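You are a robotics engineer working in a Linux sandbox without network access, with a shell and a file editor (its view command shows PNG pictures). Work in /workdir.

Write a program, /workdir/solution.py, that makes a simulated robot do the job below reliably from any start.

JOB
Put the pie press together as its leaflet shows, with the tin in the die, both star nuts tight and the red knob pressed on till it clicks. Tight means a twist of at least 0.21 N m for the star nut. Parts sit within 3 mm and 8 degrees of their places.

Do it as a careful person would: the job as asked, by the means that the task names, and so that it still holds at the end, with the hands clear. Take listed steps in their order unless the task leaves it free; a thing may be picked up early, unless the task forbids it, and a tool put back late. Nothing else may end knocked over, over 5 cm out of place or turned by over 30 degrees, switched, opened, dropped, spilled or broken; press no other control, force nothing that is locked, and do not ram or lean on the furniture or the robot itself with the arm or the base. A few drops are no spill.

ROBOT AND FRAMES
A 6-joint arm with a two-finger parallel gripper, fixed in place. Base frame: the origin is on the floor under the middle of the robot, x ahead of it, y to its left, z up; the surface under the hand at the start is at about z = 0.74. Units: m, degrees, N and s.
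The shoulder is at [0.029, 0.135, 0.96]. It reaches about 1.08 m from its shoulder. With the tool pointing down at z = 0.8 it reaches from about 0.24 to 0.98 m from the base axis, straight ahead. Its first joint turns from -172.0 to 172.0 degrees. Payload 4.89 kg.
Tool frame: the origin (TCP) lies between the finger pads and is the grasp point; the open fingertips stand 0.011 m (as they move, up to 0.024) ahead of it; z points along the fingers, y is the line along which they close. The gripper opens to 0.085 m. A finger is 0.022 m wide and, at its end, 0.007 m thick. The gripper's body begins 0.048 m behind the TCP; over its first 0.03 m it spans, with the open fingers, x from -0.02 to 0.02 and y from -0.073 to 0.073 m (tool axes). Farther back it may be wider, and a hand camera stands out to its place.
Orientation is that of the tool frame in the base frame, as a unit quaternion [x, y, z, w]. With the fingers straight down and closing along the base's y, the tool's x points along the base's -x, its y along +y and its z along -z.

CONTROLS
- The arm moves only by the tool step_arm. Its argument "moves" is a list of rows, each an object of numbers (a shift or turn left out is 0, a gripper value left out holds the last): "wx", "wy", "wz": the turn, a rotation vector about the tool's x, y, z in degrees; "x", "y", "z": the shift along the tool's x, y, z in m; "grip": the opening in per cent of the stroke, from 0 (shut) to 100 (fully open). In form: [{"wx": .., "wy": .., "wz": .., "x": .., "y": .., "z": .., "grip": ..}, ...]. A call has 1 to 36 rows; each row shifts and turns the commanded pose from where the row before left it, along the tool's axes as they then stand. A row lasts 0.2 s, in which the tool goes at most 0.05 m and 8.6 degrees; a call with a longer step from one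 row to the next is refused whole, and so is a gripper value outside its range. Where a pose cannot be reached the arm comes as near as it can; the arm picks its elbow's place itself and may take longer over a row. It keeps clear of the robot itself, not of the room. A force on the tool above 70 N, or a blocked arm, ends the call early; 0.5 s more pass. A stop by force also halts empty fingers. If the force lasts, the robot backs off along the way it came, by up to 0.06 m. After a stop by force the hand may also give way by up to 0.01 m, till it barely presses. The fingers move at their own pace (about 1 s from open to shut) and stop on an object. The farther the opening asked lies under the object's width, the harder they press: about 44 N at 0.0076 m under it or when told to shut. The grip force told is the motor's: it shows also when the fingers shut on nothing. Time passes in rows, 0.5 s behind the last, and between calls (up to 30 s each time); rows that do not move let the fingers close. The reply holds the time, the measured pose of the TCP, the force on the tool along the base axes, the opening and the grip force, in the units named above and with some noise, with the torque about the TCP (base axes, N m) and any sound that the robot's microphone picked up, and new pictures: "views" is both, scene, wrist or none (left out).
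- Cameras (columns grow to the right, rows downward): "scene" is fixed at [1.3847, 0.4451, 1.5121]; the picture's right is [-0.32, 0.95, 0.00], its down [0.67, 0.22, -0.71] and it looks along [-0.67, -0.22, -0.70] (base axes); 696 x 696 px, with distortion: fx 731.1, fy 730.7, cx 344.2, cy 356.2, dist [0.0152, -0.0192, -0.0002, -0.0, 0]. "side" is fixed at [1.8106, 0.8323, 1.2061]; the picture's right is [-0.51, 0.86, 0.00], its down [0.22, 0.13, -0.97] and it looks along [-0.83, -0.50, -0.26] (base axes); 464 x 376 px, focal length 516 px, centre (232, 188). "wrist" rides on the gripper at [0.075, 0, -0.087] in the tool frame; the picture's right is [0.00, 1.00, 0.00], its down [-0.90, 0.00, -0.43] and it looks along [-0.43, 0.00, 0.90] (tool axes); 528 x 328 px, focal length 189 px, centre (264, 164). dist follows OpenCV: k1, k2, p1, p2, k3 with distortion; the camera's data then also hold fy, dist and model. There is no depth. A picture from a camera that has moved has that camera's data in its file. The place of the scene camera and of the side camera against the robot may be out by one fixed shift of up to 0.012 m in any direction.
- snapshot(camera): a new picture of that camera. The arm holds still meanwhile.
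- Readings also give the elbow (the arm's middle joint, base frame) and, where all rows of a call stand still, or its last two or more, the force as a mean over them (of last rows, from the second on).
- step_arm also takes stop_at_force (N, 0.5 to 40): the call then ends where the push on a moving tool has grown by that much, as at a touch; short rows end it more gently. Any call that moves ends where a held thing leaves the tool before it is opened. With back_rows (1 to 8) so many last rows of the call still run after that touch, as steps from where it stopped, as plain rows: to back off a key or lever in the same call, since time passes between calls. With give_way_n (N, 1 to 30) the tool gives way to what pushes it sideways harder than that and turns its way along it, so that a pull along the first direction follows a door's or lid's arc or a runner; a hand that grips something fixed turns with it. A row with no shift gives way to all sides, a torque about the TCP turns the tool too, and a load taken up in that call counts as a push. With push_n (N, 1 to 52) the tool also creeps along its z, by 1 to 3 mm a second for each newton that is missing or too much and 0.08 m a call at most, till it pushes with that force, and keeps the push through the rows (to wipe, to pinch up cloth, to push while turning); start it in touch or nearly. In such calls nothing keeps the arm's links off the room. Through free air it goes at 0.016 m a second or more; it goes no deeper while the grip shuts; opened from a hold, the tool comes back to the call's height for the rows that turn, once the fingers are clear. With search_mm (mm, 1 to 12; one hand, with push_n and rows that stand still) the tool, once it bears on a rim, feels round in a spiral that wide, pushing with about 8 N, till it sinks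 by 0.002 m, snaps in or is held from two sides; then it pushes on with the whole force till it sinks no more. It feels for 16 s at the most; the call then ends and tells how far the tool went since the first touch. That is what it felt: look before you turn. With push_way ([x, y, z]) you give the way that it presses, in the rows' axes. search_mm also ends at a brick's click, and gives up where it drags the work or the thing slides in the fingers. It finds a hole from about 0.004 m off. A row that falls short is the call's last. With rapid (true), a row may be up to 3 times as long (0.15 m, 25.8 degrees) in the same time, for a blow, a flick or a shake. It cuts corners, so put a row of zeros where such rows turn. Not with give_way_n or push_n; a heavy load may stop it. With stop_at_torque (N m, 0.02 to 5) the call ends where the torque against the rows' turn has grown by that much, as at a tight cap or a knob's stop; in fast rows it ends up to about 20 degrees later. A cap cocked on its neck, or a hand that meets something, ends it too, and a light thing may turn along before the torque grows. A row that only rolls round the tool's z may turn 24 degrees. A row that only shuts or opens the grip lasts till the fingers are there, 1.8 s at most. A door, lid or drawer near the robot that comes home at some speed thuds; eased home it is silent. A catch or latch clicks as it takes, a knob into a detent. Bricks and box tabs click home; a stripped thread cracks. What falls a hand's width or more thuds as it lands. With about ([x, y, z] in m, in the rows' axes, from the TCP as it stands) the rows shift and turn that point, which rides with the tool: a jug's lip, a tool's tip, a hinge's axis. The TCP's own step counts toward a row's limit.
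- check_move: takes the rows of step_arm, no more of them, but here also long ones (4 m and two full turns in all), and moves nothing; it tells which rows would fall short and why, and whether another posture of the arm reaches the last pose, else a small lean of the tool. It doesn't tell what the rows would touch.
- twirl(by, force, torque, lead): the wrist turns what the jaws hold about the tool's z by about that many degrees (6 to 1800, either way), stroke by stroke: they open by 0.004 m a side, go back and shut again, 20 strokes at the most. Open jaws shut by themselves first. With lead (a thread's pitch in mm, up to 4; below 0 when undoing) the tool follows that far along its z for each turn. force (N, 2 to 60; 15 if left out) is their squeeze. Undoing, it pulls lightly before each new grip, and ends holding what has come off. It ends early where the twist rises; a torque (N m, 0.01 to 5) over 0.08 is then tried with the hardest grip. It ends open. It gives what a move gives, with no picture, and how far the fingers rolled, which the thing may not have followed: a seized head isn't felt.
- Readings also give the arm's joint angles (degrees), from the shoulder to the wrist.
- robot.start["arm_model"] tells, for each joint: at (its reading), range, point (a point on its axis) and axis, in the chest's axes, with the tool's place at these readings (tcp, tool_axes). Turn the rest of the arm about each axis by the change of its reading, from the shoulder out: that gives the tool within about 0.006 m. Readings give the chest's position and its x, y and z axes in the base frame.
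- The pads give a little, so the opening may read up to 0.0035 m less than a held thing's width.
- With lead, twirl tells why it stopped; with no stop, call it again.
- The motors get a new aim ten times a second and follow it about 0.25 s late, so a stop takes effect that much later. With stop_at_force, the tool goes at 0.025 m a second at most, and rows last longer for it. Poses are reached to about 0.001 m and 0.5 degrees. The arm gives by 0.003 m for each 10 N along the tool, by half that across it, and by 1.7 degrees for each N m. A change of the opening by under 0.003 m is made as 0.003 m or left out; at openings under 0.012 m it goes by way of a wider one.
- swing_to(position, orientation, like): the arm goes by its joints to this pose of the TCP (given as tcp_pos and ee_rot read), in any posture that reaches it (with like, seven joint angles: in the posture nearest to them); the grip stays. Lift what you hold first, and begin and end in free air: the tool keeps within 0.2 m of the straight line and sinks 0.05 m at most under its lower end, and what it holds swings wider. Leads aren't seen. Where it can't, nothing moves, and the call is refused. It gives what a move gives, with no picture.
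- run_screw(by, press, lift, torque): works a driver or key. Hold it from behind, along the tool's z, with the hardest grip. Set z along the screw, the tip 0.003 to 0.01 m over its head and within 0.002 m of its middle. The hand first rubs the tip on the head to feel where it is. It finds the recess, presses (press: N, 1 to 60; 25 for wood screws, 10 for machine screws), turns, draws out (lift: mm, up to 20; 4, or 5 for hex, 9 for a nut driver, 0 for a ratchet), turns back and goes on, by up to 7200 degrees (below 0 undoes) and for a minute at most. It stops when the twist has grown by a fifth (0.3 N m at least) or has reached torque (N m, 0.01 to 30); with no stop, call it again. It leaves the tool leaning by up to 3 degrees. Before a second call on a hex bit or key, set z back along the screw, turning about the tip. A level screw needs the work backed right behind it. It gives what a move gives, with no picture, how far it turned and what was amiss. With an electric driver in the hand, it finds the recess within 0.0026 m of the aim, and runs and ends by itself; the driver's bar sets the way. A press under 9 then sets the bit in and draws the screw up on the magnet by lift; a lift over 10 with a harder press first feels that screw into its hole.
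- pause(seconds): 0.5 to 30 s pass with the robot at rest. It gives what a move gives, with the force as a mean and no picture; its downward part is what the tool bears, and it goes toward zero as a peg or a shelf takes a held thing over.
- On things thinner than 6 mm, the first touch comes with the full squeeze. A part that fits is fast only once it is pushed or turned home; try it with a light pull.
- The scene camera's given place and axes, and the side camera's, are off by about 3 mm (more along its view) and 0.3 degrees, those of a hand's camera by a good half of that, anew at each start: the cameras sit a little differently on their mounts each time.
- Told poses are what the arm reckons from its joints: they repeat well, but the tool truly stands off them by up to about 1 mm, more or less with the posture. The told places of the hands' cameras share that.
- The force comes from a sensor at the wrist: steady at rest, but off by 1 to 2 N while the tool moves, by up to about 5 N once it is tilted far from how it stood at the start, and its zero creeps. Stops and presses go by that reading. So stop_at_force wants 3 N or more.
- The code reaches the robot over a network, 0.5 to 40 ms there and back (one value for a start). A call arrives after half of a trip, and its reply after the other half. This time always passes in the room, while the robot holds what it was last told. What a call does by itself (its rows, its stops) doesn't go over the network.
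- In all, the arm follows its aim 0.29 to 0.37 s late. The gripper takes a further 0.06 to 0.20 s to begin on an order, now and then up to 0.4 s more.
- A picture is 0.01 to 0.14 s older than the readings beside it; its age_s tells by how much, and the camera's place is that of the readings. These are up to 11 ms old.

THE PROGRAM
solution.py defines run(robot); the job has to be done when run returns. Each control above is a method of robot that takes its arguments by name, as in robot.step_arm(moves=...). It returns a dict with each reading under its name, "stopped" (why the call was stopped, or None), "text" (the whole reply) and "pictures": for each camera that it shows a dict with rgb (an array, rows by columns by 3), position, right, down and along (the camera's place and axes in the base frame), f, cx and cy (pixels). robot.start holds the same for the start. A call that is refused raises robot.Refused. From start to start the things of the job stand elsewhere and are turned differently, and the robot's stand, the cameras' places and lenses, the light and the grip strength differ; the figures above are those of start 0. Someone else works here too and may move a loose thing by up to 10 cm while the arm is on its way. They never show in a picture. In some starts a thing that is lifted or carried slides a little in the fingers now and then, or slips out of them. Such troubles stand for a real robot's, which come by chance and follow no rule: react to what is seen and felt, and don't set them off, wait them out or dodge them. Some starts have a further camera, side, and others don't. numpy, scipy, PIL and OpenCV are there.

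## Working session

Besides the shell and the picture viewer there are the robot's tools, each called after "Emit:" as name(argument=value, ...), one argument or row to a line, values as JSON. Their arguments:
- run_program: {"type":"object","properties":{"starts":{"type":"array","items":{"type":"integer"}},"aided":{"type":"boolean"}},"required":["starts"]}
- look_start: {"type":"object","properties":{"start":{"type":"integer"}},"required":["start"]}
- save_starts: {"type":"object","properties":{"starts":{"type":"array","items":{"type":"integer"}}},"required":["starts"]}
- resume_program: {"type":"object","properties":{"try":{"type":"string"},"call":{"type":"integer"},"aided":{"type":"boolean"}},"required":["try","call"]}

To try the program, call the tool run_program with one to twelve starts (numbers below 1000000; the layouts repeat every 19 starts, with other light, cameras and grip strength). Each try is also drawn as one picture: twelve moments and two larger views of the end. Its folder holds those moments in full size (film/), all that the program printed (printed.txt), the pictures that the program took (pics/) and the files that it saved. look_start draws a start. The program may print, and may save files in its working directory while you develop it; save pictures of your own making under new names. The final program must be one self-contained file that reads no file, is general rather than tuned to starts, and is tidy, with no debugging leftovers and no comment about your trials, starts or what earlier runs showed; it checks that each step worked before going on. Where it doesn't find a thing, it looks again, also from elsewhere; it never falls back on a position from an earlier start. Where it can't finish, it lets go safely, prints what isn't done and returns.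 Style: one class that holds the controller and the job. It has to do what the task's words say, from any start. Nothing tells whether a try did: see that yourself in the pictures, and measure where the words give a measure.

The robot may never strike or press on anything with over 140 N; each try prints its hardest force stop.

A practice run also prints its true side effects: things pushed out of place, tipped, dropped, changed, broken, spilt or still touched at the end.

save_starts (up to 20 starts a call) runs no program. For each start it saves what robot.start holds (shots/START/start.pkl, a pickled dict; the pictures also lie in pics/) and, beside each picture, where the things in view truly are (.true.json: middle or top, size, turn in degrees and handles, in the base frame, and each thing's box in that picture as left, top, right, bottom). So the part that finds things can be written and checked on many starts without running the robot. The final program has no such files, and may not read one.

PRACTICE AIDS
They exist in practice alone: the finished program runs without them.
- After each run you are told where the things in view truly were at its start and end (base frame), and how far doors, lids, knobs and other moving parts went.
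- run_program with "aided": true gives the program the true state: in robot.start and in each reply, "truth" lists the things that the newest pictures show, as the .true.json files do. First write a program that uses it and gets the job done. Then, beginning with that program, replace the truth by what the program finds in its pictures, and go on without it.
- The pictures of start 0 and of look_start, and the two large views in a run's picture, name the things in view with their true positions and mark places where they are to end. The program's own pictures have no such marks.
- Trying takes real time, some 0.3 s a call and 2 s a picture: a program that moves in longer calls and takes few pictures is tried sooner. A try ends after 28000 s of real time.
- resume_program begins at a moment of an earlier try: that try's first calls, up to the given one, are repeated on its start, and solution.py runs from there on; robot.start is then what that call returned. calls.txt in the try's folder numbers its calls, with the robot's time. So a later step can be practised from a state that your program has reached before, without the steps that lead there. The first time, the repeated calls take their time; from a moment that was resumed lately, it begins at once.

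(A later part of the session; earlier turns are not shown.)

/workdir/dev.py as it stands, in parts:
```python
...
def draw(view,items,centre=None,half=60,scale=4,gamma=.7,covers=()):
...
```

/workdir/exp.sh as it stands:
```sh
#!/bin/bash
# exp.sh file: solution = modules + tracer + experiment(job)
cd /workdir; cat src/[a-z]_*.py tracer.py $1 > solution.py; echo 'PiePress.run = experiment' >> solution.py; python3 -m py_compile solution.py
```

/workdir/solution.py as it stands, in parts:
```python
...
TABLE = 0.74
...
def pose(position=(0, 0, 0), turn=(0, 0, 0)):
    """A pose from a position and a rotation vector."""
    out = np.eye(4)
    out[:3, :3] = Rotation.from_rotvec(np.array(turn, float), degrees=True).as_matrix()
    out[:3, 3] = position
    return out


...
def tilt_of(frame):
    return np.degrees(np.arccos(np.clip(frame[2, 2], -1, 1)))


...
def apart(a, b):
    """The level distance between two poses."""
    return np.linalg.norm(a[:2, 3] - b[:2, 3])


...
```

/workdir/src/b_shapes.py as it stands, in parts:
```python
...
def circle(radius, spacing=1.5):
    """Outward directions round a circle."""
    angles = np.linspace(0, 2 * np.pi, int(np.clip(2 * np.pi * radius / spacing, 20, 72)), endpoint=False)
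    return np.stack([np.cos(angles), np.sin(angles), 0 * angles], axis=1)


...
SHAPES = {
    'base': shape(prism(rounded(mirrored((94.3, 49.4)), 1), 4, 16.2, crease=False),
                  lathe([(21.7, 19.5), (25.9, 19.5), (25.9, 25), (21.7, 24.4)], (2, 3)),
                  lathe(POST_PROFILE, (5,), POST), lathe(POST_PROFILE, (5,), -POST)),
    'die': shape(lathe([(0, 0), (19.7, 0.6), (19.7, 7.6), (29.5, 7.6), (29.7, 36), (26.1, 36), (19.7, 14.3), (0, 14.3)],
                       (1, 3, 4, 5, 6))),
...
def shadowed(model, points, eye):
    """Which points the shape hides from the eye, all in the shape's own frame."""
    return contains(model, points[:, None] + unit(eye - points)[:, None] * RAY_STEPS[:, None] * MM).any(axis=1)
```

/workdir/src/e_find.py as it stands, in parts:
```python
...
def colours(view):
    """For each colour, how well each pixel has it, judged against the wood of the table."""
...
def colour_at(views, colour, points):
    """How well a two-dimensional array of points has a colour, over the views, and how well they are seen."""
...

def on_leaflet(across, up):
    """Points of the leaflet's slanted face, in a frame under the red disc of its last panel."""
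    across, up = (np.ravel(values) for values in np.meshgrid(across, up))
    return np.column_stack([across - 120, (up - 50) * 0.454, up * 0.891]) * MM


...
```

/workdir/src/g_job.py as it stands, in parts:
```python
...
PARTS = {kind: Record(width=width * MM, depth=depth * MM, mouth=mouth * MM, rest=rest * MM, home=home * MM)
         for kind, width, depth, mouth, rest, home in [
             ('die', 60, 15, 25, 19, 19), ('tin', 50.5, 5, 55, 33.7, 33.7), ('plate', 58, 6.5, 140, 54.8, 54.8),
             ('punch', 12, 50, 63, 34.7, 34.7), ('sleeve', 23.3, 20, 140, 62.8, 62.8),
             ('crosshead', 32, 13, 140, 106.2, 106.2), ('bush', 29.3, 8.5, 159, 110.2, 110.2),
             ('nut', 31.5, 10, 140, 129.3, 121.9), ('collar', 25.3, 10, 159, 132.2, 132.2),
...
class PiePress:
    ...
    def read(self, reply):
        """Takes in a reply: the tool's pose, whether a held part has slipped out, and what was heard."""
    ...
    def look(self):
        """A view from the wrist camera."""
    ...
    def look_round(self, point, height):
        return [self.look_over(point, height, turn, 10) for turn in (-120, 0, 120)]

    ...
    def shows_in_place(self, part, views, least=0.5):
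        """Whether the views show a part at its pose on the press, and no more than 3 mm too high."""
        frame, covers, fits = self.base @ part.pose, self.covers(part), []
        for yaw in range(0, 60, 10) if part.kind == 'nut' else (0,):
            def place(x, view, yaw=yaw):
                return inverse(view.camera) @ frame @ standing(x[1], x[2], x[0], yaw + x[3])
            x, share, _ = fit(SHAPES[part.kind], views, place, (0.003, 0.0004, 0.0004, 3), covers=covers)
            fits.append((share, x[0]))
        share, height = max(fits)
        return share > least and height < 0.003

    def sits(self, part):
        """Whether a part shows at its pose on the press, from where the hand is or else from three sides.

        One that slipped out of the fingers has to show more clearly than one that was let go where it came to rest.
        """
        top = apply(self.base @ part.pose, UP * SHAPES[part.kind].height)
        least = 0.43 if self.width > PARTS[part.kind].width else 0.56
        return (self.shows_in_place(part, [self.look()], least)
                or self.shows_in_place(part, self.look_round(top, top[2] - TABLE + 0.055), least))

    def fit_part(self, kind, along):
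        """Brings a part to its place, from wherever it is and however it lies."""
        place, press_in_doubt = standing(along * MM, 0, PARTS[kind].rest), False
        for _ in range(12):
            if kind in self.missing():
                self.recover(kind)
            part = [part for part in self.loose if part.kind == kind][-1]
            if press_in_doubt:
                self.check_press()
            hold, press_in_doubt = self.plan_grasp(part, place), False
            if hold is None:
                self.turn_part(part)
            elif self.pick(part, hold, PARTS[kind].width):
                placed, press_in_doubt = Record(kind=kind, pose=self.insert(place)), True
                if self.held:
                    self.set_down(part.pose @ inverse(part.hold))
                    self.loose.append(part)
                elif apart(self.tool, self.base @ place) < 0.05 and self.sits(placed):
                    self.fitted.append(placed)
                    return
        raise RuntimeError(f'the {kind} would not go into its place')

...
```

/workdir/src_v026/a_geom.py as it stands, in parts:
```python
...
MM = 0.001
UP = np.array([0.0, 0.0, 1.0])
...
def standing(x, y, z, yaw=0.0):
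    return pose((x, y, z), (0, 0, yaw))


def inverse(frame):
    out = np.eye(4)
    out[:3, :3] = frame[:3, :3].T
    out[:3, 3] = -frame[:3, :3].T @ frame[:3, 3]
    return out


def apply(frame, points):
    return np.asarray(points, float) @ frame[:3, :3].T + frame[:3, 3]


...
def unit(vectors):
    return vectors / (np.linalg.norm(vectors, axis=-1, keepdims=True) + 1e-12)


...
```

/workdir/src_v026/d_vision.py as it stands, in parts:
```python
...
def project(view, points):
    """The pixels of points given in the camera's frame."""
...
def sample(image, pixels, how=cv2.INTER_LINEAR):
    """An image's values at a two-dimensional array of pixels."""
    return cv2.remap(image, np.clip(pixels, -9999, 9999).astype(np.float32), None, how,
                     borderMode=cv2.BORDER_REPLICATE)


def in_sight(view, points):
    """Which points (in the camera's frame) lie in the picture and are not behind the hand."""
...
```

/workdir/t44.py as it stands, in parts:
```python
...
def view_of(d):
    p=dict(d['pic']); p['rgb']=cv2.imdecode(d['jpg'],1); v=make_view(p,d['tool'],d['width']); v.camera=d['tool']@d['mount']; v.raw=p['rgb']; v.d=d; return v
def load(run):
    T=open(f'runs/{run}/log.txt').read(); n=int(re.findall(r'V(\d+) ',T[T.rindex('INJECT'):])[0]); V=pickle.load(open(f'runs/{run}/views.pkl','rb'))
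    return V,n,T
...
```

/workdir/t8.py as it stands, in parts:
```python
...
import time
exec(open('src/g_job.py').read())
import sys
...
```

```bash
cd /workdir; cat t42.py; echo ------; cat t44.py; echo -----; cat tracer.py; echo -----; cat x6.py; ls runs | tr '\n' ' ' | tail -c 1500; free -g; nproc
```

```text
from dev import *
import re,collections
def view_of(d):
    p=dict(d['pic']); p['rgb']=cv2.imdecode(d['jpg'],1); v=make_view(p,d['tool'],d['width']); v.camera=d['tool']@d['mount']; return v
R=collections.defaultdict(list)
for f in sorted(glob.glob('runs/019_*/log.txt')+glob.glob('runs/022_*/log.txt')):
    V=pickle.load(open(f.replace('log.txt','views.pkl'),'rb')); T=open(f).read()
    seq=[(k,int(n)) for k,n in re.findall(r'sits (\w+)\n *V(\d+)',T)]
    last={k:n for k,n in seq}
    for kind,before in (('tin','die'),('crosshead','sleeve'),('collar','nut'),('die',None)):
        for tag,k in (('in',kind),('absent',before)):
            if k not in last: continue
            d=V[last[k]]; v=view_of(d); frame=d['base']@standing(0,0,PARTS[kind].rest)
            cov=[(SHAPES[a],b) for a,b in d['things'] if apart(b,d['tool'])<.2 and a!=kind]
            x,sh,n=fit(SHAPES[kind],[v],lambda x,v: inverse(v.camera)@frame@standing(x[1],x[2],x[0],x[3]),(.003,.0004,.0004,3),covers=cov)
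            R[kind,tag].append((sh,x[0]*1000))
for k,v in R.items(): v=np.array(v); print(k,np.round(np.percentile(v[:,0],[0,25,50,100]),2),'dz',np.round(np.percentile(v[:,1],[0,50,100]),1))
------
from dev import *
import re
def view_of(d):
    p=dict(d['pic']); p['rgb']=cv2.imdecode(d['jpg'],1); v=make_view(p,d['tool'],d['width']); v.camera=d['tool']@d['mount']; v.raw=p['rgb']; v.d=d; return v
def load(run):
    T=open(f'runs/{run}/log.txt').read(); n=int(re.findall(r'V(\d+) ',T[T.rindex('INJECT'):])[0]); V=pickle.load(open(f'runs/{run}/views.pkl','rb'))
    return V,n,T
if __name__=='__main__':
    V,n,T=load('028_start119'); W=[view_of(d) for d in V[n:n+9]]; c=np.array([.565,.145,.782])
    cv2.imwrite('v/a.png',np.hstack([draw(w,[],centre=c,half=70,scale=2,gamma=1) for w in W[:6]]))
    print([np.round(w.tool[:3,3],2).tolist() for w in W[:7]])
    for tilt in (0,62,90,101):
        print(tilt,[(round(m,2),np.round(middle('punch',f),3).tolist()) for m,f in candidates('punch',W[1:4],c,.18,.7397,tilt)[:2]])
    print(re.findall(r'examine punch (.*)',T))
-----


# ---- development tracer
import pickle, time, traceback
_LOG = open('log.txt', 'w'); _DEPTH = [0]; _VIEWS = []; _TRUTH = {}
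_NAMES={'pie press base':'base','bottom die':'die','party pie tin':'tin','crimping plate':'plate','top punch':'punch','crosshead':'crosshead','guide bush':'bush','stop collar':'collar','spacer sleeve':'sleeve','star nut':'nut','palm knob':'knob'}
def _s(v):
    if isinstance(v, np.ndarray):
        if v.shape == (4, 4):
            if v[2, 2] < -0.3: return '<%.1f %.1f %.1f h%.1f l%.1f>' % (*(v[:3, 3] * 1000), heading(v), 180 - tilt_of(v))
            return '<%.1f %.1f %.1f y%.1f t%.1f>' % (*(v[:3, 3] * 1000), yaw_of(v), tilt_of(v))
        return str([float('%.4g' % x) for x in np.round(v.ravel(), 5)]) if v.size < 12 else '[..]'
    if isinstance(v, (float, np.floating)): return '%.4g' % v
    if isinstance(v, Record): return getattr(v, 'kind', 'V%d' % v.n if hasattr(v, 'n') else 'rec')
    if isinstance(v, (list, tuple)): return '(' + ' '.join(map(_s, v)) + ')' if len(v) < 7 else '(%d)' % len(v)
    if isinstance(v, dict): return '{}'
    return str(v)[:40]
def _w(t): _LOG.write(' ' * _DEPTH[0] + t + '\n'); _LOG.flush()
class _Robot:
    def __init__(s, r): s.r = r; s.start = r.start; s.Refused = r.Refused; s.n = 0; s.truth = r.start.get('truth')
    def __getattr__(s, name):
        def call(**k):
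            o = getattr(s.r, name)(**k); s.n += 1
            if o.get('truth'): s.truth = o['truth']
            if 'tcp_pos' in o and not k.get('views'):
                T = pose(o['tcp_pos'], Rotation.from_quat(o['ee_rot']).as_rotvec(degrees=True))
                std = ('clock', 'tcp_pos', 'ee_rot', 'ft_force', 'moment', 'grip_', 'joint angles', 'elbow', 'chest', 'mean force', 'truth', 'joints allow', 'stops so far', 'hardest press')
                extra = ' | '.join(l for l in o['text'].split('\n') if l and not l.startswith(std))
                extra = extra.replace('the force on the tool changed by as much as was asked', 'FORCE').replace("; the commanded pose now lies on the row's line", '')
                _w('#%d t%.0f %s%s %s F%s M%s w%.1f g%.0f %s' % (s.n, o['clock'], name[:2], ','.join(('%d' % len(b) if a == 'moves' else a[-5:] + '=' + _s(b)) for a, b in k.items() if a != 'seconds'), _s(T), '(%.1f %.1f %.1f)' % tuple(o.get('mean force', o['ft_force'])), '(%.2f %.2f %.2f)' % tuple(o['moment']), o['grip_width'] * 1000, o['grip_force'], extra[:400]))
            return o
        return call
def _trace(name, f):
    def g(self, *a, **k):
        loud = name not in _QUIET
        if loud: _w('%s %s' % (name, ' '.join(map(_s, a))))
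        _DEPTH[0] += loud
        try: r = f(self, *a, **k)
        except Exception:
            if name == 'assemble': _w(traceback.format_exc())
            raise
        finally: _DEPTH[0] -= loud
        if name == 'look':
            r.n = len(_VIEWS); p = self.reading['pictures']['wrist']
            _VIEWS.append(dict(jpg=cv2.imencode('.png', p['rgb'])[1], pic={a: b for a, b in p.items() if a != 'rgb'}, tool=r.tool, mount=self.mount, width=self.width, base=self.base, call=self.robot.n, truth=self.reading.get('truth'),
                               held=self.held and (self.held.kind, self.held.hold.copy()), things=self.standing_things()))
            near = [(_NAMES[t['name']], t['centre'], t.get('foot_top_z', [0])[0], t.get('yaw'), t.get('tilt')) for t in self.reading.get('truth') or [] if t['name'] in _NAMES and self.held and _NAMES[t['name']] == self.held.kind and np.hypot(*(np.array(t['centre'][:2]) - r.tool[:2, 3])) < .04]
            _w('V%d #%d %s %s' % (r.n, self.robot.n, _s(r.tool), (_s(r.tool @ self.held.hold) + str(near)) if self.held else ''))
        elif loud and r is not None and name not in ('travel', 'examine', 'find_press'): _w('= %s' % _s(r))
        return r
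    return g
_QUIET = {'overstep', 'is_open', 'in_the_way', 'could_lie', 'descent', 'clamp', 'clamp_nut', 'is_known', 'likely_spots', 'free_spots', 'plan_setting_down', 'look_round', 'feel_in', 'ease_down', 'assemble', 'shows_in_place', 'measure_press', 'take_nut', 'holds', 'still_held', 'roll', 'let_go', 'push', 'follow_slide', 'confirm', 'in_hand', 'refit_base', 'look_over', '__init__', 'read', 'follow', 'glide', 'lower', 'missing', 'move', 'rise', 'grip', 'feel', 'look', 'standing_things', 'obstacles', 'cost', 'plan_release', 'covers', 'press_covers', 'run'}
for _n, _f in list(vars(PiePress).items()):
    if callable(_f) and not isinstance(_f, staticmethod): setattr(PiePress, _n, _trace(_n, _f))
def _show(name):
    f = globals()[name]
    def g(*a, **k):
        inner = _SH[0]; _SH[0] = True
        try: r = f(*a, **k)
        finally: _SH[0] = inner
        if not inner and not (name == 'candidates' and (not r or r[0][0] < .3)) and not (name == 'identify' and max(x[0] for x in r) < .35): _w('%s %s -> %s' % (name, a[0] if isinstance(a[0], str) else '', _s(r[:3] if name == 'candidates' else r)))
        return r
    globals()[name] = g
_SH = [False]
for _n in ('candidates', 'refine', 'find_leaflet', 'fit', 'identify'): _show(_n)
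def run(robot):
    job = PiePress(_Robot(robot)); t = time.time()
    try: job.run(); _w('DONE fitted %d tight %s clicked %s' % (len(job.fitted), '%.2f' % job.twist, job.clicked))
    except Exception: _w(traceback.format_exc()); print(traceback.format_exc()[-600:])
    _w('END real %.0f s' % (time.time() - t))
    pickle.dump(_VIEWS, open('views.pkl', 'wb'))
-----
_TRAVEL, _INSERT, _SEARCH = PiePress.travel, PiePress.insert, PiePress.search
def truth_of(j, kind):
    return [(t['centre'], t['tilt']) for t in j.robot.step_arm(moves=[{}], views='both')['truth'] if _NAMES.get(t['name']) == kind]
def experiment(j):
    import os, re
    start = int(re.search(r'start(\d+)', os.getcwd()).group(1)); rng = np.random.default_rng(start); done = set()
    def drop_on_way(goal, opening=None):
        del j.travel
        path = []; j.glide = lambda poses, opening=None: path.extend(poses) or True; _TRAVEL(j, goal); del j.glide
        n = int(rng.integers(2, max(len(path) - 1, 3))); w = j.held.width
        j.glide(path[:n - 1])
        if j.held:
            _w('INJECT DROP ' + j.held.kind)
            j.follow(path[n - 1:n + 2] or [path[-1]], w + .012); j.aim = j.tool; j.held = None
            j.grip(w - SQUEEZE)
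        return False
    def insert(place):
        if len(j.fitted) not in done and rng.random() < .45: j.travel = drop_on_way
        done.add(len(j.fitted))
        return _INSERT(j, place)
    def search(kind):
        r = _SEARCH(j, kind); part = j.loose[-1] if r else None
        _w('TRUTH %s %s found %s' % (kind, truth_of(j, kind), part and (_s(middle(kind, part.pose)), round(tilt_of(part.pose)))))
        return r
    j.insert, j.search = insert, search
    j.tighten_nuts = lambda: setattr(j, 'twist', 9.)
    j.press_knob = lambda knob: None
    try: _ASSEMBLE(j); _w('RESULT ok')
    except Exception as e: _w('RESULT ERR %s at %d' % (e, len(j.fitted))); _w(traceback.format_exc())
_ASSEMBLE = PiePress.assemble
tart1 012_start0 012_start2 012_start3 013_start10 013_start12 013_start13 013_start16 013_start18 013_start4 013_start5 013_start6 013_start7 013_start8 014_start0 014_start12 014_start16 014_start18 014_start3 014_start4 014_start6 014_start9 015_start4 016_start0 016_start13 016_start2 016_start4 016_start7 016_start9 017_start1 017_start10 017_start11 017_start12 017_start13 017_start14 017_start15 017_start17 017_start5 017_start7 017_start8 017_start9 018_start10 018_start5 018_start7 018_start8 019_start40 019_start41 019_start42 019_start43 019_start44 019_start45 019_start46 019_start47 019_start48 019_start49 019_start50 019_start51 020_start48 021_start48 022_start52 022_start53 022_start54 022_start55 022_start56 022_start57 023_start58 023_start59 023_start60 023_start61 023_start62 023_start63 023_start64 023_start65 023_start67 023_start68 023_start69 024_start65 025_start70 025_start71 025_start72 025_start73 025_start74 025_start75 025_start76 025_start77 026_start78 026_start79 026_start80 026_start81 026_start82 026_start83 026_start84 026_start85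 026_start86 026_start87 026_start88 026_start89 027_start100 027_start102 027_start103 027_start108 027_start90 027_start91 027_start92 027_start93 027_start94 027_start95 027_start96 027_start98 028_start110 028_start111 028_start112 028_start113 028_start114 028_start115 028_start116 028_start117 028_start118 028_start119 028_start120 029_start110 029_start111 029_start119 029_start121 029_start122 029_start123                total        used        free      shared  buff/cache   available
Mem:               3           0           3           0           0           3
Swap:              0           0           0
2
```

```bash
cd /workdir; cat > t46.py <<'EOF'
from dev import *
import re
from t44 import view_of
rows=[]
for f in sorted(glob.glob('runs/019_*/log.txt'))[:5]+['runs/029_start123/log.txt']:
    V=pickle.load(open(f.replace('log.txt','views.pkl'),'rb')); T=open(f).read()
    last={k:int(n) for k,n in re.findall(r'sits (\w+)\n *V(\d+)',T)}
    ims=[]
    for k in ('die','tin'):
        d=V[last[k]]; v=view_of(d)
        ims.append(draw(v,[],centre=apply(d['base'],(0,0,.05)),half=50,scale=3,gamma=1))
    rows.append(np.vstack(ims))
cv2.imwrite('v/a.png',np.hstack(rows))
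EOF
python3 t46.py; grep -n "INJECT DROP tin" -A40 runs/029_start123/log.txt | cut -c1-220 | head -60
```

```text
158:  INJECT DROP tin
159-  #64 t186 st3 <628.8 75.9 946.2 h-0.0 l0.4> F(0.1 -0.3 0.3) M(0.04 0.02 -0.01) w62.7 g0 heard: thud
160-  #65 t187 st1 <629.8 75.4 946.3 h-0.0 l0.4> F(-0.2 -0.4 -0.1) M(0.07 -0.04 -0.03) w44.9 g0 
161-  V25 #66 <629.8 75.4 946.2 h0.0 l0.4> 
162- = <0.0 0.0 33.7 y0.0 t0.0>
163- sits tin
164-  V26 #67 <629.8 75.4 946.2 h0.0 l0.4> 
165-  fit  -> ([0.00178, 4e-05, -0.00011, -0.00104] 0.6126 144)
166- = True
167-fit_part plate 0
168- plan_grasp plate <0.0 0.0 54.8 y0.0 t0.0>
169- = <0.0 0.0 20.5 h180.0 l0.0>
170- pick plate <0.0 0.0 20.5 h180.0 l0.0> 0.058
171-  travel <768.5 244.0 832.7 h-4.2 l0.0> 0.07
172-   #68 t193 st13 <769.3 243.7 833.5 h-4.1 l0.2> F(-0.7 0.2 0.2) M(-0.05 -0.11 -0.02) w70.7 g0 
173-  V27 #69 <769.2 243.6 833.2 h-4.1 l0.1> 
174-  refine plate -> (<768.1 244.2 752.2 y175.8 t0.0> 0.8324 346)
175-  #70 t194 st1 <768.7 244.0 824.7 h-4.1 l0.2> F(0.3 -0.3 0.4) M(0.03 0.04 0.01) w70.7 g0 
176-  #71 t198 st14,force=5 <768.5 243.9 772.7 h-4.1 l0.1> F(-0.3 -0.1 0.2) M(0.00 -0.02 0.00) w70.7 g0 
177-  V28 #72 <768.6 243.9 772.9 h-4.1 l0.1> 
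178-  refine plate -> (<768.5 244.2 752.2 y175.8 t0.0> 0.7407 263)
179-  #73 t200 st1 <768.5 243.9 773.1 h-4.6 l0.2> F(-0.7 -0.2 0.7) M(-0.07 -0.13 -0.01) w58.0 g45 
180-  V29 #74 <768.5 243.9 773.1 h-4.6 l0.2> 
181-  refine plate -> (<768.4 244.1 752.2 y175.9 t0.0> 0.7318 240)
182-  #75 t203 st6 <768.3 243.9 833.2 h-4.6 l0.2> F(0.3 0.2 -1.5) M(-0.06 0.06 -0.02) w58.0 g46 
183- = True
184- insert <0.0 0.0 54.8 y0.0 t0.0>
185-  travel <630.4 74.9 932.1 h-0.0 l0.0>
186-  #76 t204 st2 <768.6 243.7 882.3 h-4.6 l0.1> F(-0.4 0.0 -2.0) M(-0.02 -0.06 -0.03) w58.0 g46 
187-  INJECT DROP plate
188-  #77 t205 st3 <749.0 219.0 932.3 h-3.9 l0.5> F(-0.5 0.5 0.3) M(-0.08 -0.05 0.01) w70.4 g0 heard: thud
189-  #78 t206 st1 <748.9 219.3 932.6 h-3.9 l0.4> F(-0.1 0.5 0.1) M(-0.04 0.04 0.00) w52.4 g0 
190-  V30 #79 <748.9 219.3 932.6 h-3.9 l0.3> 
191- = <0.0 0.0 54.8 y180.0 t0.0>
192- recover plate
193-  search plate
194-   travel <748.9 219.3 940.0 h7.0 l0.0> 0.085
195-    #80 t208 st1 <749.0 219.2 940.2 h-3.9 l0.3> F(-0.4 0.2 -0.5) M(-0.04 -0.05 -0.02) w52.4 g0 
196-    #81 t209 st3 <749.3 220.0 940.2 h7.2 l0.4> F(-0.5 0.0 0.1) M(-0.02 -0.08 -0.01) w85.2 g0 
197-   V31 #82 <749.3 220.0 940.2 h7.1 l0.3> 
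198-   candidates plate -> ((0.4971 <772.5 238.0 740.2 y173.9 t0.0>) (0.1563 <1012.1 167.1 740.2 y87.5 t0.0>) (0.1369 <934.5 347.6 740.2 y9.4 t0.0>))
```

View /workdir/v/a.png

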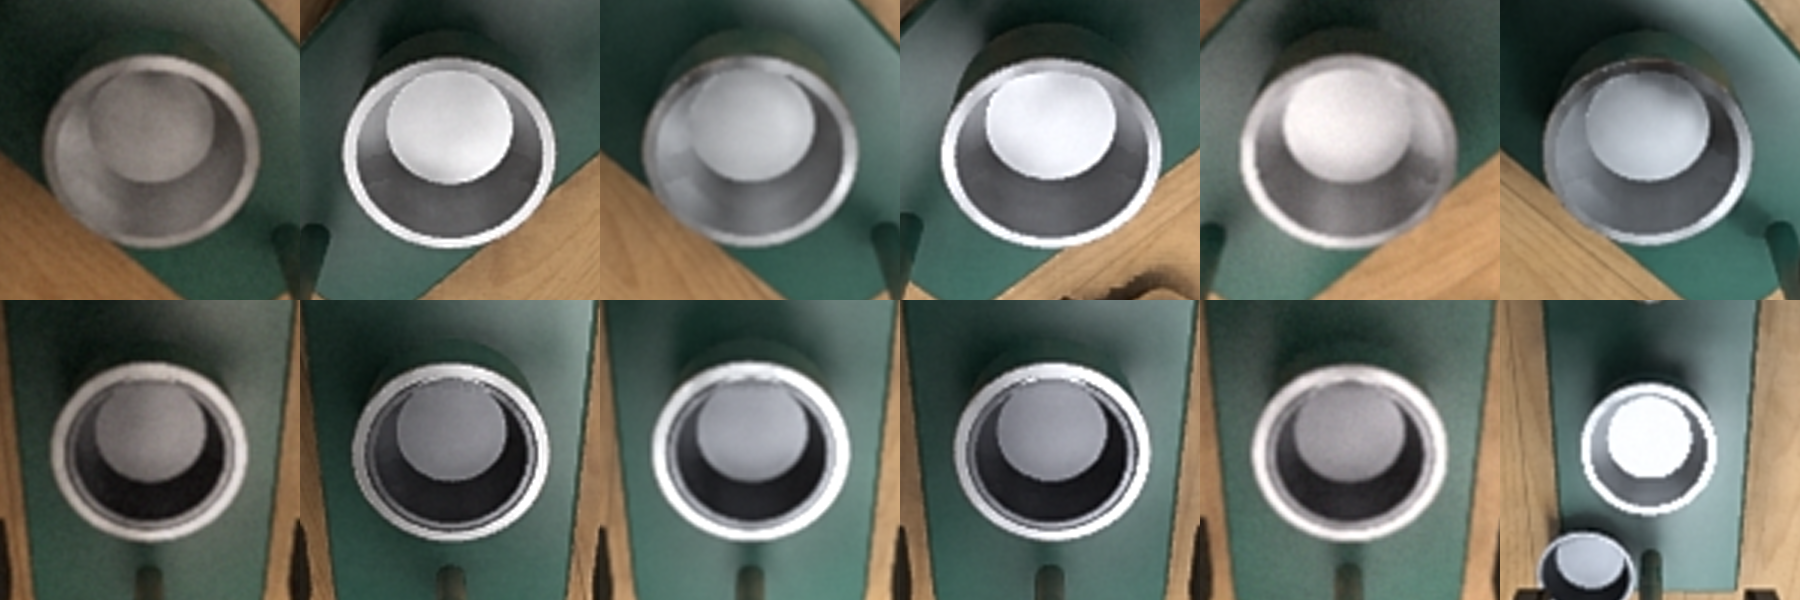

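```bash
cd /workdir; cat > t47.py <<'EOF'
from dev import *
import re
from t44 import view_of
def tone(v,frame,pts):
    P=apply(frame,pts); loc=apply(inverse(v.camera),P); ok=in_sight(v,loc)
    ok&=~shadowed(SHAPES['die'],apply(inverse(frame),P+ (unit(v.camera[:3,3]-P))*.002),apply(inverse(frame),v.camera[:3,3]))
    return sample(v.rgb,project(v,loc[ok])[None])[0].mean(1)
out=[]
for f in sorted(glob.glob('runs/019_*/log.txt')+glob.glob('runs/02[2489]_*/log.txt')+glob.glob('runs/018_*/log.txt')):
    if not os.path.exists(f.replace('log.txt','views.pkl')): continue
    V=pickle.load(open(f.replace('log.txt','views.pkl'),'rb')); T=open(f).read()
    for k,n in re.findall(r'sits (die|tin)\n *V(\d+)',T):
        d=V[int(n)]; v=view_of(d); fr=d['base']@standing(0,0,.019)
        wall=tone(v,fr,(circle(20)*22+UP*24)*MM); rim=tone(v,fr,(circle(20)*28+UP*36)*MM); fl=tone(v,fr,(circle(20)*8+UP*15)*MM)
        wood=np.median(v.rgb.mean(2)[colours(v)['wood']>.8])
        tr=[(t['centre'],) for t in d['truth'] or [] if t['name'] in('party pie tin',)]
        inn=bool(tr) and np.hypot(*(np.array(tr[0][0][:2])-fr[:2,3]))<.005
        out.append((k,inn,np.median(wall),np.median(rim),np.median(fl),wood))
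        print(f[5:17],k,inn,'h%.0f'%(d['tool'][2,3]*1000),len(wall),'wall %.0f rim %.0f floor %.0f wood %.0f | w/rim %.2f w/fl %.2f w/wood %.2f'%(*out[-1][2:],out[-1][2]/out[-1][3],out[-1][2]/out[-1][4],out[-1][2]/wood))
EOF
python3 t47.py | sort -k3,3 -k2,2 | cut -c1-130
```

```text
Traceback (most recent call last):
  File "/workdir/t47.py", line 10, in <module>
    if not os.path.exists(f.replace('log.txt','views.pkl')): continue
           ^^
NameError: name 'os' is not defined. Did you forget to import 'os'?
```

```bash
cd /workdir; sed -i 's/^import re$/import re,os/' t47.py; python3 t47.py | sort -k3,3 -k2,2 | cut -c1-130
```

```text
018_start10/ die False h848 60 wall 98 rim 131 floor 180 wood 130 | w/rim 0.75 w/fl 0.54 w/wood 0.75
018_start5/l die False h848 63 wall 125 rim 189 floor 239 wood 156 | w/rim 0.66 w/fl 0.52 w/wood 0.80
018_start8/l die False h849 56 wall 99 rim 181 floor 230 wood 140 | w/rim 0.55 w/fl 0.43 w/wood 0.71
019_start40/ die False h848 72 wall 96 rim 122 floor 124 wood 115 | w/rim 0.78 w/fl 0.77 w/wood 0.83
019_start41/ die False h852 72 wall 103 rim 221 floor 217 wood 131 | w/rim 0.47 w/fl 0.48 w/wood 0.79
019_start42/ die False h850 72 wall 120 rim 149 floor 187 wood 147 | w/rim 0.80 w/fl 0.64 w/wood 0.81
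019_start43/ die False h847 63 wall 99 rim 228 floor 245 wood 141 | w/rim 0.43 w/fl 0.40 w/wood 0.70
019_start44/ die False h848 72 wall 140 rim 175 floor 229 wood 133 | w/rim 0.80 w/fl 0.61 w/wood 1.05
019_start45/ die False h849 72 wall 85 rim 111 floor 137 wood 131 | w/rim 0.76 w/fl 0.62 w/wood 0.65
019_start46/ die False h848 56 wall 102 rim 245 floor 251 wood 158 | w/rim 0.42 w/fl 0.41 w/wood 0.65
019_start47/ die False h848 72 wall 113 rim 172 floor 178 wood 155 | w/rim 0.66 w/fl 0.64 w/wood 0.73
019_start48/ die False h848 72 wall 135 rim 169 floor 235 wood 146 | w/rim 0.80 w/fl 0.58 w/wood 0.92
019_start49/ die False h848 72 wall 108 rim 156 floor 250 wood 161 | w/rim 0.70 w/fl 0.43 w/wood 0.67
019_start50/ die False h848 72 wall 97 rim 146 floor 185 wood 140 | w/rim 0.66 w/fl 0.52 w/wood 0.69
019_start51/ die False h848 72 wall 88 rim 115 floor 119 wood 110 | w/rim 0.76 w/fl 0.74 w/wood 0.80
022_start52/ die False h847 62 wall 113 rim 213 floor 244 wood 131 | w/rim 0.53 w/fl 0.46 w/wood 0.86
022_start53/ die False h848 72 wall 110 rim 176 floor 200 wood 120 | w/rim 0.62 w/fl 0.55 w/wood 0.92
022_start54/ die False h847 72 wall 138 rim 166 floor 208 wood 132 | w/rim 0.83 w/fl 0.66 w/wood 1.04
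022_start55/ die False h850 55 wall 121 rim 217 floor 222 wood 135 | w/rim 0.56 w/fl 0.55 w/wood 0.90
022_start56/ die False h903 72 wall 137 rim 177 floor 193 wood 150 | w/rim 0.77 w/fl 0.71 w/wood 0.91
022_start57/ die False h849 72 wall 122 rim 184 floor 236 wood 136 | w/rim 0.66 w/fl 0.52 w/wood 0.90
024_start65/ die False h848 57 wall 122 rim 225 floor 255 wood 163 | w/rim 0.54 w/fl 0.48 w/wood 0.75
028_start110 die False h848 72 wall 125 rim 226 floor 234 wood 134 | w/rim 0.55 w/fl 0.53 w/wood 0.93
028_start111 die False h951 72 wall 133 rim 108 floor 94 wood 139 | w/rim 1.23 w/fl 1.41 w/wood 0.96
028_start112 die False h850 63 wall 106 rim 201 floor 243 wood 127 | w/rim 0.53 w/fl 0.44 w/wood 0.84
028_start112 die False h971 72 wall 118 rim 107 floor 93 wood 127 | w/rim 1.11 w/fl 1.28 w/wood 0.93
028_start113 die False h848 56 wall 90 rim 96 floor 130 wood 128 | w/rim 0.93 w/fl 0.69 w/wood 0.70
028_start113 die False h950 72 wall 79 rim 60 floor 65 wood 141 | w/rim 1.32 w/fl 1.22 w/wood 0.56
028_start114 die False h849 72 wall 138 rim 164 floor 234 wood 141 | w/rim 0.84 w/fl 0.59 w/wood 0.98
028_start115 die False h860 72 wall 105 rim 217 floor 225 wood 127 | w/rim 0.49 w/fl 0.47 w/wood 0.83
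028_start116 die False h848 72 wall 77 rim 106 floor 119 wood 103 | w/rim 0.72 w/fl 0.65 w/wood 0.75
028_start117 die False h848 72 wall 118 rim 242 floor 251 wood 143 | w/rim 0.49 w/fl 0.47 w/wood 0.83
028_start118 die False h847 72 wall 130 rim 190 floor 196 wood 176 | w/rim 0.68 w/fl 0.66 w/wood 0.74
028_start119 die False h848 58 wall 76 rim 128 floor 144 wood 108 | w/rim 0.60 w/fl 0.53 w/wood 0.71
028_start120 die False h850 72 wall 106 rim 134 floor 209 wood 122 | w/rim 0.79 w/fl 0.51 w/wood 0.87
029_start110 die False h849 72 wall 128 rim 222 floor 230 wood 134 | w/rim 0.58 w/fl 0.56 w/wood 0.96
029_start111 die False h848 72 wall 174 rim 179 floor 255 wood 159 | w/rim 0.97 w/fl 0.68 w/wood 1.09
029_start111 die False h950 72 wall 133 rim 96 floor 95 wood 138 | w/rim 1.38 w/fl 1.40 w/wood 0.96
029_start119 die False h849 60 wall 78 rim 128 floor 146 wood 107 | w/rim 0.61 w/fl 0.53 w/wood 0.73
029_start121 die False h846 37 wall 74 rim 119 floor 150 wood 128 | w/rim 0.63 w/fl 0.49 w/wood 0.58
029_start122 die False h848 55 wall 104 rim 198 floor 219 wood 144 | w/rim 0.53 w/fl 0.48 w/wood 0.72
029_start123 die False h848 72 wall 90 rim 129 floor 192 wood 145 | w/rim 0.70 w/fl 0.47 w/wood 0.62
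029_start123 tin False h946 72 wall 119 rim 241 floor 254 wood 142 | w/rim 0.49 w/fl 0.47 w/wood 0.84
018_start10/ tin True h867 59 wall 29 rim 195 floor 133 wood 116 | w/rim 0.15 w/fl 0.22 w/wood 0.25
018_start5/l tin True h866 72 wall 43 rim 205 floor 135 wood 123 | w/rim 0.21 w/fl 0.32 w/wood 0.35
018_start8/l tin True h866 72 wall 48 rim 236 floor 152 wood 137 | w/rim 0.20 w/fl 0.31 w/wood 0.35
019_start40/ tin True h865 72 wall 44 rim 181 floor 127 wood 110 | w/rim 0.24 w/fl 0.35 w/wood 0.40
019_start41/ tin True h865 72 wall 48 rim 188 floor 127 wood 145 | w/rim 0.25 w/fl 0.37 w/wood 0.33
019_start42/ tin True h866 72 wall 53 rim 252 floor 167 wood 150 | w/rim 0.21 w/fl 0.32 w/wood 0.36
019_start43/ tin True h866 72 wall 41 rim 240 floor 155 wood 120 | w/rim 0.17 w/fl 0.27 w/wood 0.34
019_start44/ tin True h866 72 wall 65 rim 238 floor 162 wood 140 | w/rim 0.27 w/fl 0.40 w/wood 0.46
019_start45/ tin True h865 72 wall 42 rim 145 floor 97 wood 131 | w/rim 0.29 w/fl 0.44 w/wood 0.32
019_start46/ tin True h866 72 wall 54 rim 252 floor 186 wood 156 | w/rim 0.21 w/fl 0.29 w/wood 0.34
019_start47/ tin True h866 72 wall 50 rim 233 floor 170 wood 143 | w/rim 0.21 w/fl 0.29 w/wood 0.35
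019_start48/ tin True h867 57 wall 46 rim 242 floor 192 wood 163 | w/rim 0.19 w/fl 0.24 w/wood 0.28
019_start49/ tin True h866 72 wall 49 rim 250 floor 178 wood 151 | w/rim 0.20 w/fl 0.27 w/wood 0.32
019_start50/ tin True h866 72 wall 50 rim 164 floor 120 wood 142 | w/rim 0.31 w/fl 0.42 w/wood 0.36
019_start51/ tin True h866 72 wall 38 rim 157 floor 117 wood 106 | w/rim 0.24 w/fl 0.32 w/wood 0.36
022_start52/ tin True h866 72 wall 54 rim 227 floor 158 wood 137 | w/rim 0.24 w/fl 0.35 w/wood 0.40
022_start53/ tin True h866 72 wall 37 rim 171 floor 125 wood 109 | w/rim 0.21 w/fl 0.29 w/wood 0.34
022_start54/ tin True h866 72 wall 48 rim 170 floor 111 wood 119 | w/rim 0.28 w/fl 0.43 w/wood 0.40
022_start55/ tin True h866 72 wall 60 rim 210 floor 171 wood 136 | w/rim 0.28 w/fl 0.35 w/wood 0.44
022_start56/ tin True h868 60 wall 37 rim 203 floor 160 wood 131 | w/rim 0.18 w/fl 0.23 w/wood 0.29
022_start57/ tin True h867 59 wall 38 rim 251 floor 187 wood 145 | w/rim 0.15 w/fl 0.21 w/wood 0.26
024_start65/ tin True h866 72 wall 54 rim 244 floor 166 wood 148 | w/rim 0.22 w/fl 0.32 w/wood 0.36
028_start110 tin True h866 72 wall 43 rim 217 floor 143 wood 116 | w/rim 0.20 w/fl 0.30 w/wood 0.37
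028_start112 tin True h865 72 wall 47 rim 220 floor 146 wood 128 | w/rim 0.21 w/fl 0.32 w/wood 0.37
028_start113 tin True h867 55 wall 29 rim 115 floor 85 wood 130 | w/rim 0.25 w/fl 0.34 w/wood 0.22
028_start114 tin True h869 55 wall 44 rim 242 floor 177 wood 151 | w/rim 0.18 w/fl 0.25 w/wood 0.29
028_start115 tin True h865 72 wall 45 rim 250 floor 207 wood 153 | w/rim 0.18 w/fl 0.22 w/wood 0.29
028_start116 tin True h866 72 wall 32 rim 173 floor 112 wood 96 | w/rim 0.19 w/fl 0.29 w/wood 0.33
028_start117 tin True h866 72 wall 56 rim 245 floor 176 wood 158 | w/rim 0.23 w/fl 0.32 w/wood 0.36
028_start118 tin True h866 72 wall 47 rim 248 floor 177 wood 153 | w/rim 0.19 w/fl 0.26 w/wood 0.30
028_start119 tin True h866 72 wall 34 rim 164 floor 97 wood 96 | w/rim 0.21 w/fl 0.35 w/wood 0.35
028_start120 tin True h866 72 wall 45 rim 206 floor 126 wood 118 | w/rim 0.22 w/fl 0.36 w/wood 0.38
029_start110 tin True h866 72 wall 50 rim 201 floor 150 wood 116 | w/rim 0.25 w/fl 0.34 w/wood 0.43
029_start111 tin True h865 72 wall 58 rim 182 floor 161 wood 135 | w/rim 0.32 w/fl 0.36 w/wood 0.43
029_start119 tin True h866 72 wall 32 rim 157 floor 97 wood 99 | w/rim 0.20 w/fl 0.33 w/wood 0.32
029_start121 tin True h866 72 wall 35 rim 123 floor 80 wood 126 | w/rim 0.29 w/fl 0.44 w/wood 0.28
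029_start122 tin True h866 72 wall 51 rim 246 floor 167 wood 141 | w/rim 0.21 w/fl 0.31 w/wood 0.37
```

```bash
cd /workdir; cat > t47.py <<'EOF'
from dev import *
import re,os
from t44 import view_of
out=[]
for f in sorted(glob.glob('runs/019_*/log.txt')+glob.glob('runs/02[2489]_*/log.txt')+glob.glob('runs/018_*/log.txt')):
    if not os.path.exists(f.replace('log.txt','views.pkl')): continue
    V=pickle.load(open(f.replace('log.txt','views.pkl'),'rb')); T=open(f).read()
    for k,n in re.findall(r'sits (die|tin)\n *V(\d+)',T):
        d=V[int(n)]; v=view_of(d); fr=d['base']@standing(0,0,.0337)
        tr=[(t['centre'],) for t in d['truth'] or [] if t['name'] in('party pie tin',)]
        inn=bool(tr) and np.hypot(*(np.array(tr[0][0][:2])-fr[:2,3]))<.005
        if k=='die' and d['tool'][2,3]>.93: continue
        wall=apply(fr,(circle(20)*21.5+UP*10)*MM)[None]
        out.append((inn,colour_at([v],'light',wall)[0].mean(),colour_at([v],'grey',wall)[0].mean()))
out=np.array(out)
for i in (0,1): print(i,np.round(np.sort(out[out[:,0]==i,1]),2))
EOF
python3 t47.py
```

```text
0 [0.58 0.8  0.82 0.84 0.86 0.86 0.89 0.89 0.9  0.9  0.9  0.91 0.92 0.93
 0.93 0.94 0.94 0.94 0.94 0.95 0.95 0.95 0.95 0.95 0.95 0.96 0.97 0.97
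 0.98 0.99 0.99 0.99 0.99 0.99 1.   1.   1.   1.   1.  ]
1 [0.18 0.23 0.26 0.3  0.31 0.32 0.33 0.34 0.34 0.34 0.34 0.34 0.35 0.35
 0.35 0.36 0.37 0.38 0.38 0.38 0.38 0.38 0.39 0.39 0.39 0.39 0.4  0.4
 0.4  0.41 0.41 0.42 0.43 0.43 0.43 0.45 0.45]
```

```bash
cd /workdir; sed -i "s/out.append((inn,.*/L=colour_at([v],'light',wall)[0]; out.append((inn,np.median(L),np.percentile(L,30),np.percentile(L,40)))/; s/^for i in (0,1).*/for c in (1,2,3):\n    for i in (0,1): s=np.sort(out[out[:,0]==i,c]); print(c,i,np.round(s[:5],2),np.round(s[-5:],2))/" t47.py; python3 t47.py
```

```text
1 0 [0.73 1.   1.   1.   1.  ] [1. 1. 1. 1. 1.]
1 1 [0. 0. 0. 0. 0.] [0.   0.01 0.01 0.07 0.16]
2 0 [0.27 0.83 0.92 0.94 0.97] [1. 1. 1. 1. 1.]
2 1 [0. 0. 0. 0. 0.] [0. 0. 0. 0. 0.]
3 0 [0.5  0.99 0.99 1.   1.  ] [1. 1. 1. 1. 1.]
3 1 [0. 0. 0. 0. 0.] [0. 0. 0. 0. 0.]
```

```bash
cd /workdir; python3 - <<'EOF'
import re,glob
for f in sorted(glob.glob('runs/02[589]_*/log.txt')+glob.glob('runs/01[89]_*/log.txt')):
    L=open(f).read().split('\n')
    for i,l in enumerate(L):
        m=re.match(r' sits (\w+)',l)
        if m:
            j=i
            while not L[j].startswith(' = '): j+=1
            inj=any('INJECT' in x or 'left the tool' in x for x in L[max(i-9,0):i])
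            sh=[x for x in re.findall(r'\] ([\d.]+) (\d+)\)','\n'.join(L[i:j]))]
            if inj or 'False' in L[j]: print(f[5:17],m.group(1),inj,L[j].strip(),[ (round(float(a),2),b) for a,b in sh][:12:(6 if m.group(1)=='nut' else 1)], max(float(a) for a,b in sh))
EOF
```

```text
028_start110 sleeve True = False [(0.08, '118'), (0.11, '350')] 0.1098
028_start110 bush True = False [(0.17, '111'), (0.24, '326')] 0.2431
028_start111 die True = False [(0.23, '260'), (0.23, '752')] 0.2295
028_start112 die True = False [(0.38, '264'), (0.27, '747')] 0.3812
028_start112 plate True = False [(0.47, '292'), (0.34, '987')] 0.4673
028_start113 die True = False [(0.48, '263'), (0.26, '747')] 0.4836
028_start115 bush True = False [(0.22, '115'), (0.32, '239')] 0.319
028_start116 sleeve True = False [(0.14, '118'), (0.11, '348')] 0.1423
028_start116 knob True = False [(0.13, '80'), (0.2, '277')] 0.2017
028_start117 sleeve True = False [(0.06, '119'), (0.08, '350')] 0.08058
028_start118 nut True = False [(0.26, '109'), (0.18, '346')] 0.2922
028_start120 nut True = False [(0.17, '112'), (0.13, '343')] 0.285
029_start110 sleeve True = False [(0.07, '119'), (0.11, '353')] 0.1116
029_start110 bush True = False [(0.16, '111'), (0.24, '328')] 0.2447
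029_start110 collar True = False [(0.45, '87'), (0.27, '217')] 0.4543
029_start111 die True = False [(0.23, '260'), (0.23, '753')] 0.2268
029_start111 collar True = False [(0.31, '79'), (0.2, '227')] 0.3095
029_start119 sleeve True = False [(0.15, '118'), (0.11, '354')] 0.1532
029_start121 sleeve True = False [(0.09, '118'), (0.16, '352')] 0.1588
029_start123 tin True = True [(0.61, '144')] 0.6126
029_start123 sleeve True = False [(0.06, '118'), (0.09, '353')] 0.08946
029_start123 collar True = False [(0.29, '78'), (0.31, '215')] 0.3076
```

```bash
cd /workdir; cp -r src src_ctx7; python3 - <<'EOF'
p='src/g_job.py'; s=open(p).read()
old=s[s.index("        share, height = max(fits)\n"):s.index("    def fit_part(")]
new='''        share, height = max(fits)
        return share > least and height < 0.003 and (part.kind != 'tin' or shows_tin_wall(views, frame))

    def sits(self, part):
        """Whether a part shows at its pose on the press.

        For one that was let go where it came to rest, a view from there may do. One that slipped out of the fingers
        has to show clearly from three sides.
        """
        top = apply(self.base @ part.pose, UP * SHAPES[part.kind].height)
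        slipped = self.width < PARTS[part.kind].width
        if not slipped and self.shows_in_place(part, [self.look()], 0.43):
            return True
        return self.shows_in_place(part, self.look_round(top, top[2] - TABLE + 0.055), 0.52 if slipped else 0.43)

'''
s=s.replace(old,new); open(p,'w').write(s)
p='src/e_find.py'; s=open(p).read()
s=s.replace('''def on_leaflet(across, up):''','''def shows_tin_wall(views, frame):
    """Whether the tin's dark wall shows at this pose. The empty die has much the same edges, but a light wall."""
    wall = apply(frame, (circle(20) * 21.5 + UP * 10) * MM)[None]
    return np.median([np.median(colour_at([view], 'light', wall)[0]) for view in views]) < 0.5


def on_leaflet(across, up):''')
open(p,'w').write(s)
EOF
./build.sh final; awk 'length>120' solution.py; cat dev.py | head -20
cat > t48.py <<'EOF'
from dev import *
import re,os
from t44 import view_of
# three-side views with the empty die / with the tin in it
for f in sorted(glob.glob('runs/02[589]_*/log.txt')):
    if not os.path.exists(f.replace('log.txt','views.pkl')): continue
    V=pickle.load(open(f.replace('log.txt','views.pkl'),'rb'))
    res=[]
    for n,d in enumerate(V):
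        kinds=[k for k,p in d['things'] if d['base'] is not None and apart(p,d['base'])<.004 and k!='base']
        if d['held'] or d['base'] is None or apart(d['tool'],d['base'])>.03 or abs(180-tilt_of(d['tool'])-10)>1.5: continue
        if kinds in (['die'],['die','tin']):
            v=view_of(d); fr=d['base']@standing(0,0,.0337); wall=apply(fr,(circle(20)*21.5+UP*10)*MM)[None]
            res.append((n,len(kinds)==2,round(d['tool'][2,3],2),round(float(np.median(colour_at([v],'light',wall)[0])),2)))
    if res: print(f[5:17],res)
EOF
python3 t48.py
```

```text
import glob,pickle
from tools import grid
exec(''.join(open(f).read() for f in sorted(glob.glob('/workdir/src/[a-g]_*.py'))))
NAMES={'pie press base':'base','bottom die':'die','party pie tin':'tin','crimping plate':'plate','top punch':'punch','crosshead':'crosshead','guide bush':'bush','stop collar':'collar','spacer sleeve':'sleeve','star nut':'nut','palm knob':'knob','pie press leaflet':'leaflet'}
def load(path):
    L=pickle.load(open(path,'rb')); V=[];T={}
    W=[l for l in L if 'pic' in l and l['pic']['rgb'].shape[0]==328]
    b=np.mean([(make_view(l['pic']).camera@inverse(CAMERA_MOUNT))[:3,3]-l['p'] for l in W],0)
    for l in L:
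        for t in (l.get('truth') or l.get('start',{}).get('truth') or []):
            if t['name'] in NAMES and l['tag'] in('start','high','low','end'): T[(NAMES[t['name']],tuple(t['centre']))]=standing(*t['centre'][:2],t['foot_top_z'][0],t['yaw'])
    for l in W:
        v=make_view(l['pic'],None,l.get('w',STROKE)); v.tool=shifted(v.camera@inverse(CAMERA_MOUNT),-b); v.camera=v.tool@CAMERA_MOUNT; v.tag=l['tag']; v.raw=l['pic']['rgb']; V.append(v)
    return L,V,[(k[0],p) for k,p in T.items()],b
def draw(view,items,centre=None,half=60,scale=4,gamma=.7,covers=()):
    im=(255*(np.clip(view.rgb if not hasattr(view,'raw') else view.raw,0,255)[:,:,::-1]/255.)**gamma).astype(np.uint8)
    if centre is None: o=np.zeros(2); size=(im.shape[1]*scale,im.shape[0]*scale)
    else: o=project(view,apply(inverse(view.camera),centre))-half; size=(2*half*scale,)*2
    im=cv2.warpAffine(im,np.array([[scale,0,-o[0]*scale],[0,scale,-o[1]*scale]]),size,flags=cv2.INTER_CUBIC)
    for m,p in items:
028_start112 [(56, True, np.float64(0.88), 0.0), (57, True, np.float64(0.86), 0.0), (58, True, np.float64(0.88), 0.0), (63, True, np.float64(0.99), 0.0), (64, True, np.float64(0.99), 0.0), (65, True, np.float64(0.99), 0.03), (66, True, np.float64(0.92), 0.0), (67, True, np.float64(0.92), 0.0), (68, True, np.float64(0.91), 0.0)]
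028_start113 [(40, False, np.float64(0.99), 1.0), (41, False, np.float64(0.99), 1.0), (42, False, np.float64(0.99), 1.0), (43, False, np.float64(0.92), 1.0), (44, False, np.float64(0.91), 1.0), (45, False, np.float64(0.91), 1.0)]
028_start114 [(22, False, np.float64(0.99), 1.0), (23, False, np.float64(0.99), 1.0), (24, False, np.float64(0.99), 1.0), (25, False, np.float64(0.92), 1.0), (26, False, np.float64(0.92), 1.0), (27, False, np.float64(0.92), 1.0)]
028_start117 [(66, False, np.float64(0.99), 1.0), (67, False, np.float64(0.99), 1.0), (68, False, np.float64(0.99), 1.0), (69, False, np.float64(0.92), 1.0), (70, False, np.float64(0.92), 1.0), (71, False, np.float64(0.92), 1.0), (85, True, np.float64(0.99), 0.0), (86, True, np.float64(0.99), 0.09), (87, True, np.float64(0.99), 0.01), (88, True, np.float64(0.92), 0.0), (89, True, np.float64(0.92), 0.0), (90, True, np.float64(0.91), 0.0)]
028_start118 [(27, True, np.float64(0.99), 0.0), (28, True, np.float64(0.99), 0.0), (29, True, np.float64(0.99), 0.03), (30, True, np.float64(0.91), 0.0), (31, True, np.float64(0.92), 0.0), (32, True, np.float64(0.92), 0.0)]
028_start120 [(22, False, np.float64(0.99), 1.0), (23, False, np.float64(0.99), 1.0), (24, False, np.float64(0.99), 1.0), (25, False, np.float64(0.92), 1.0), (26, False, np.float64(0.92), 1.0), (27, False, np.float64(0.92), 1.0)]
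029_start121 [(34, False, np.float64(0.99), 1.0), (35, False, np.float64(0.99), 1.0), (36, False, np.float64(0.99), 1.0), (37, False, np.float64(0.92), 1.0), (38, False, np.float64(0.91), 1.0), (39, False, np.float64(0.91), 1.0)]
029_start122 [(22, False, np.float64(0.99), 1.0), (23, False, np.float64(0.99), 1.0), (24, False, np.float64(0.99), 1.0), (25, False, np.float64(0.92), 1.0), (26, False, np.float64(0.91), 1.0), (27, False, np.float64(0.92), 1.0), (43, True, np.float64(0.99), 0.0), (44, True, np.float64(0.99), 0.03), (45, True, np.float64(0.99), 0.0), (46, True, np.float64(0.92), 0.0), (47, True, np.float64(0.92), 0.0), (48, True, np.float64(0.92), 0.0)]
029_start123 [(34, True, np.float64(0.94), 1.0), (35, True, np.float64(0.93), 1.0), (36, True, np.float64(0.94), 1.0), (44, True, np.float64(0.99), 1.0), (45, True, np.float64(0.99), 1.0), (46, True, np.float64(0.99), 1.0), (47, True, np.float64(0.92), 1.0), (48, True, np.float64(0.92), 1.0), (49, True, np.float64(0.92), 1.0)]
```

```bash
cd /workdir; ./exp.sh x6.py; python3 -c "
import numpy as np
for s in range(124,140):
    r=np.random.default_rng(s); a=r.random(); 
    if a<.45: r.integers(2,10)
    print(s,a<.45,r.random()<.45)"
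```

```text
124 False False
125 False False
126 True True
127 True True
128 False False
129 True False
130 False True
131 False False
132 True False
133 False False
134 False False
135 False True
136 True True
137 False True
138 False False
139 True True
```

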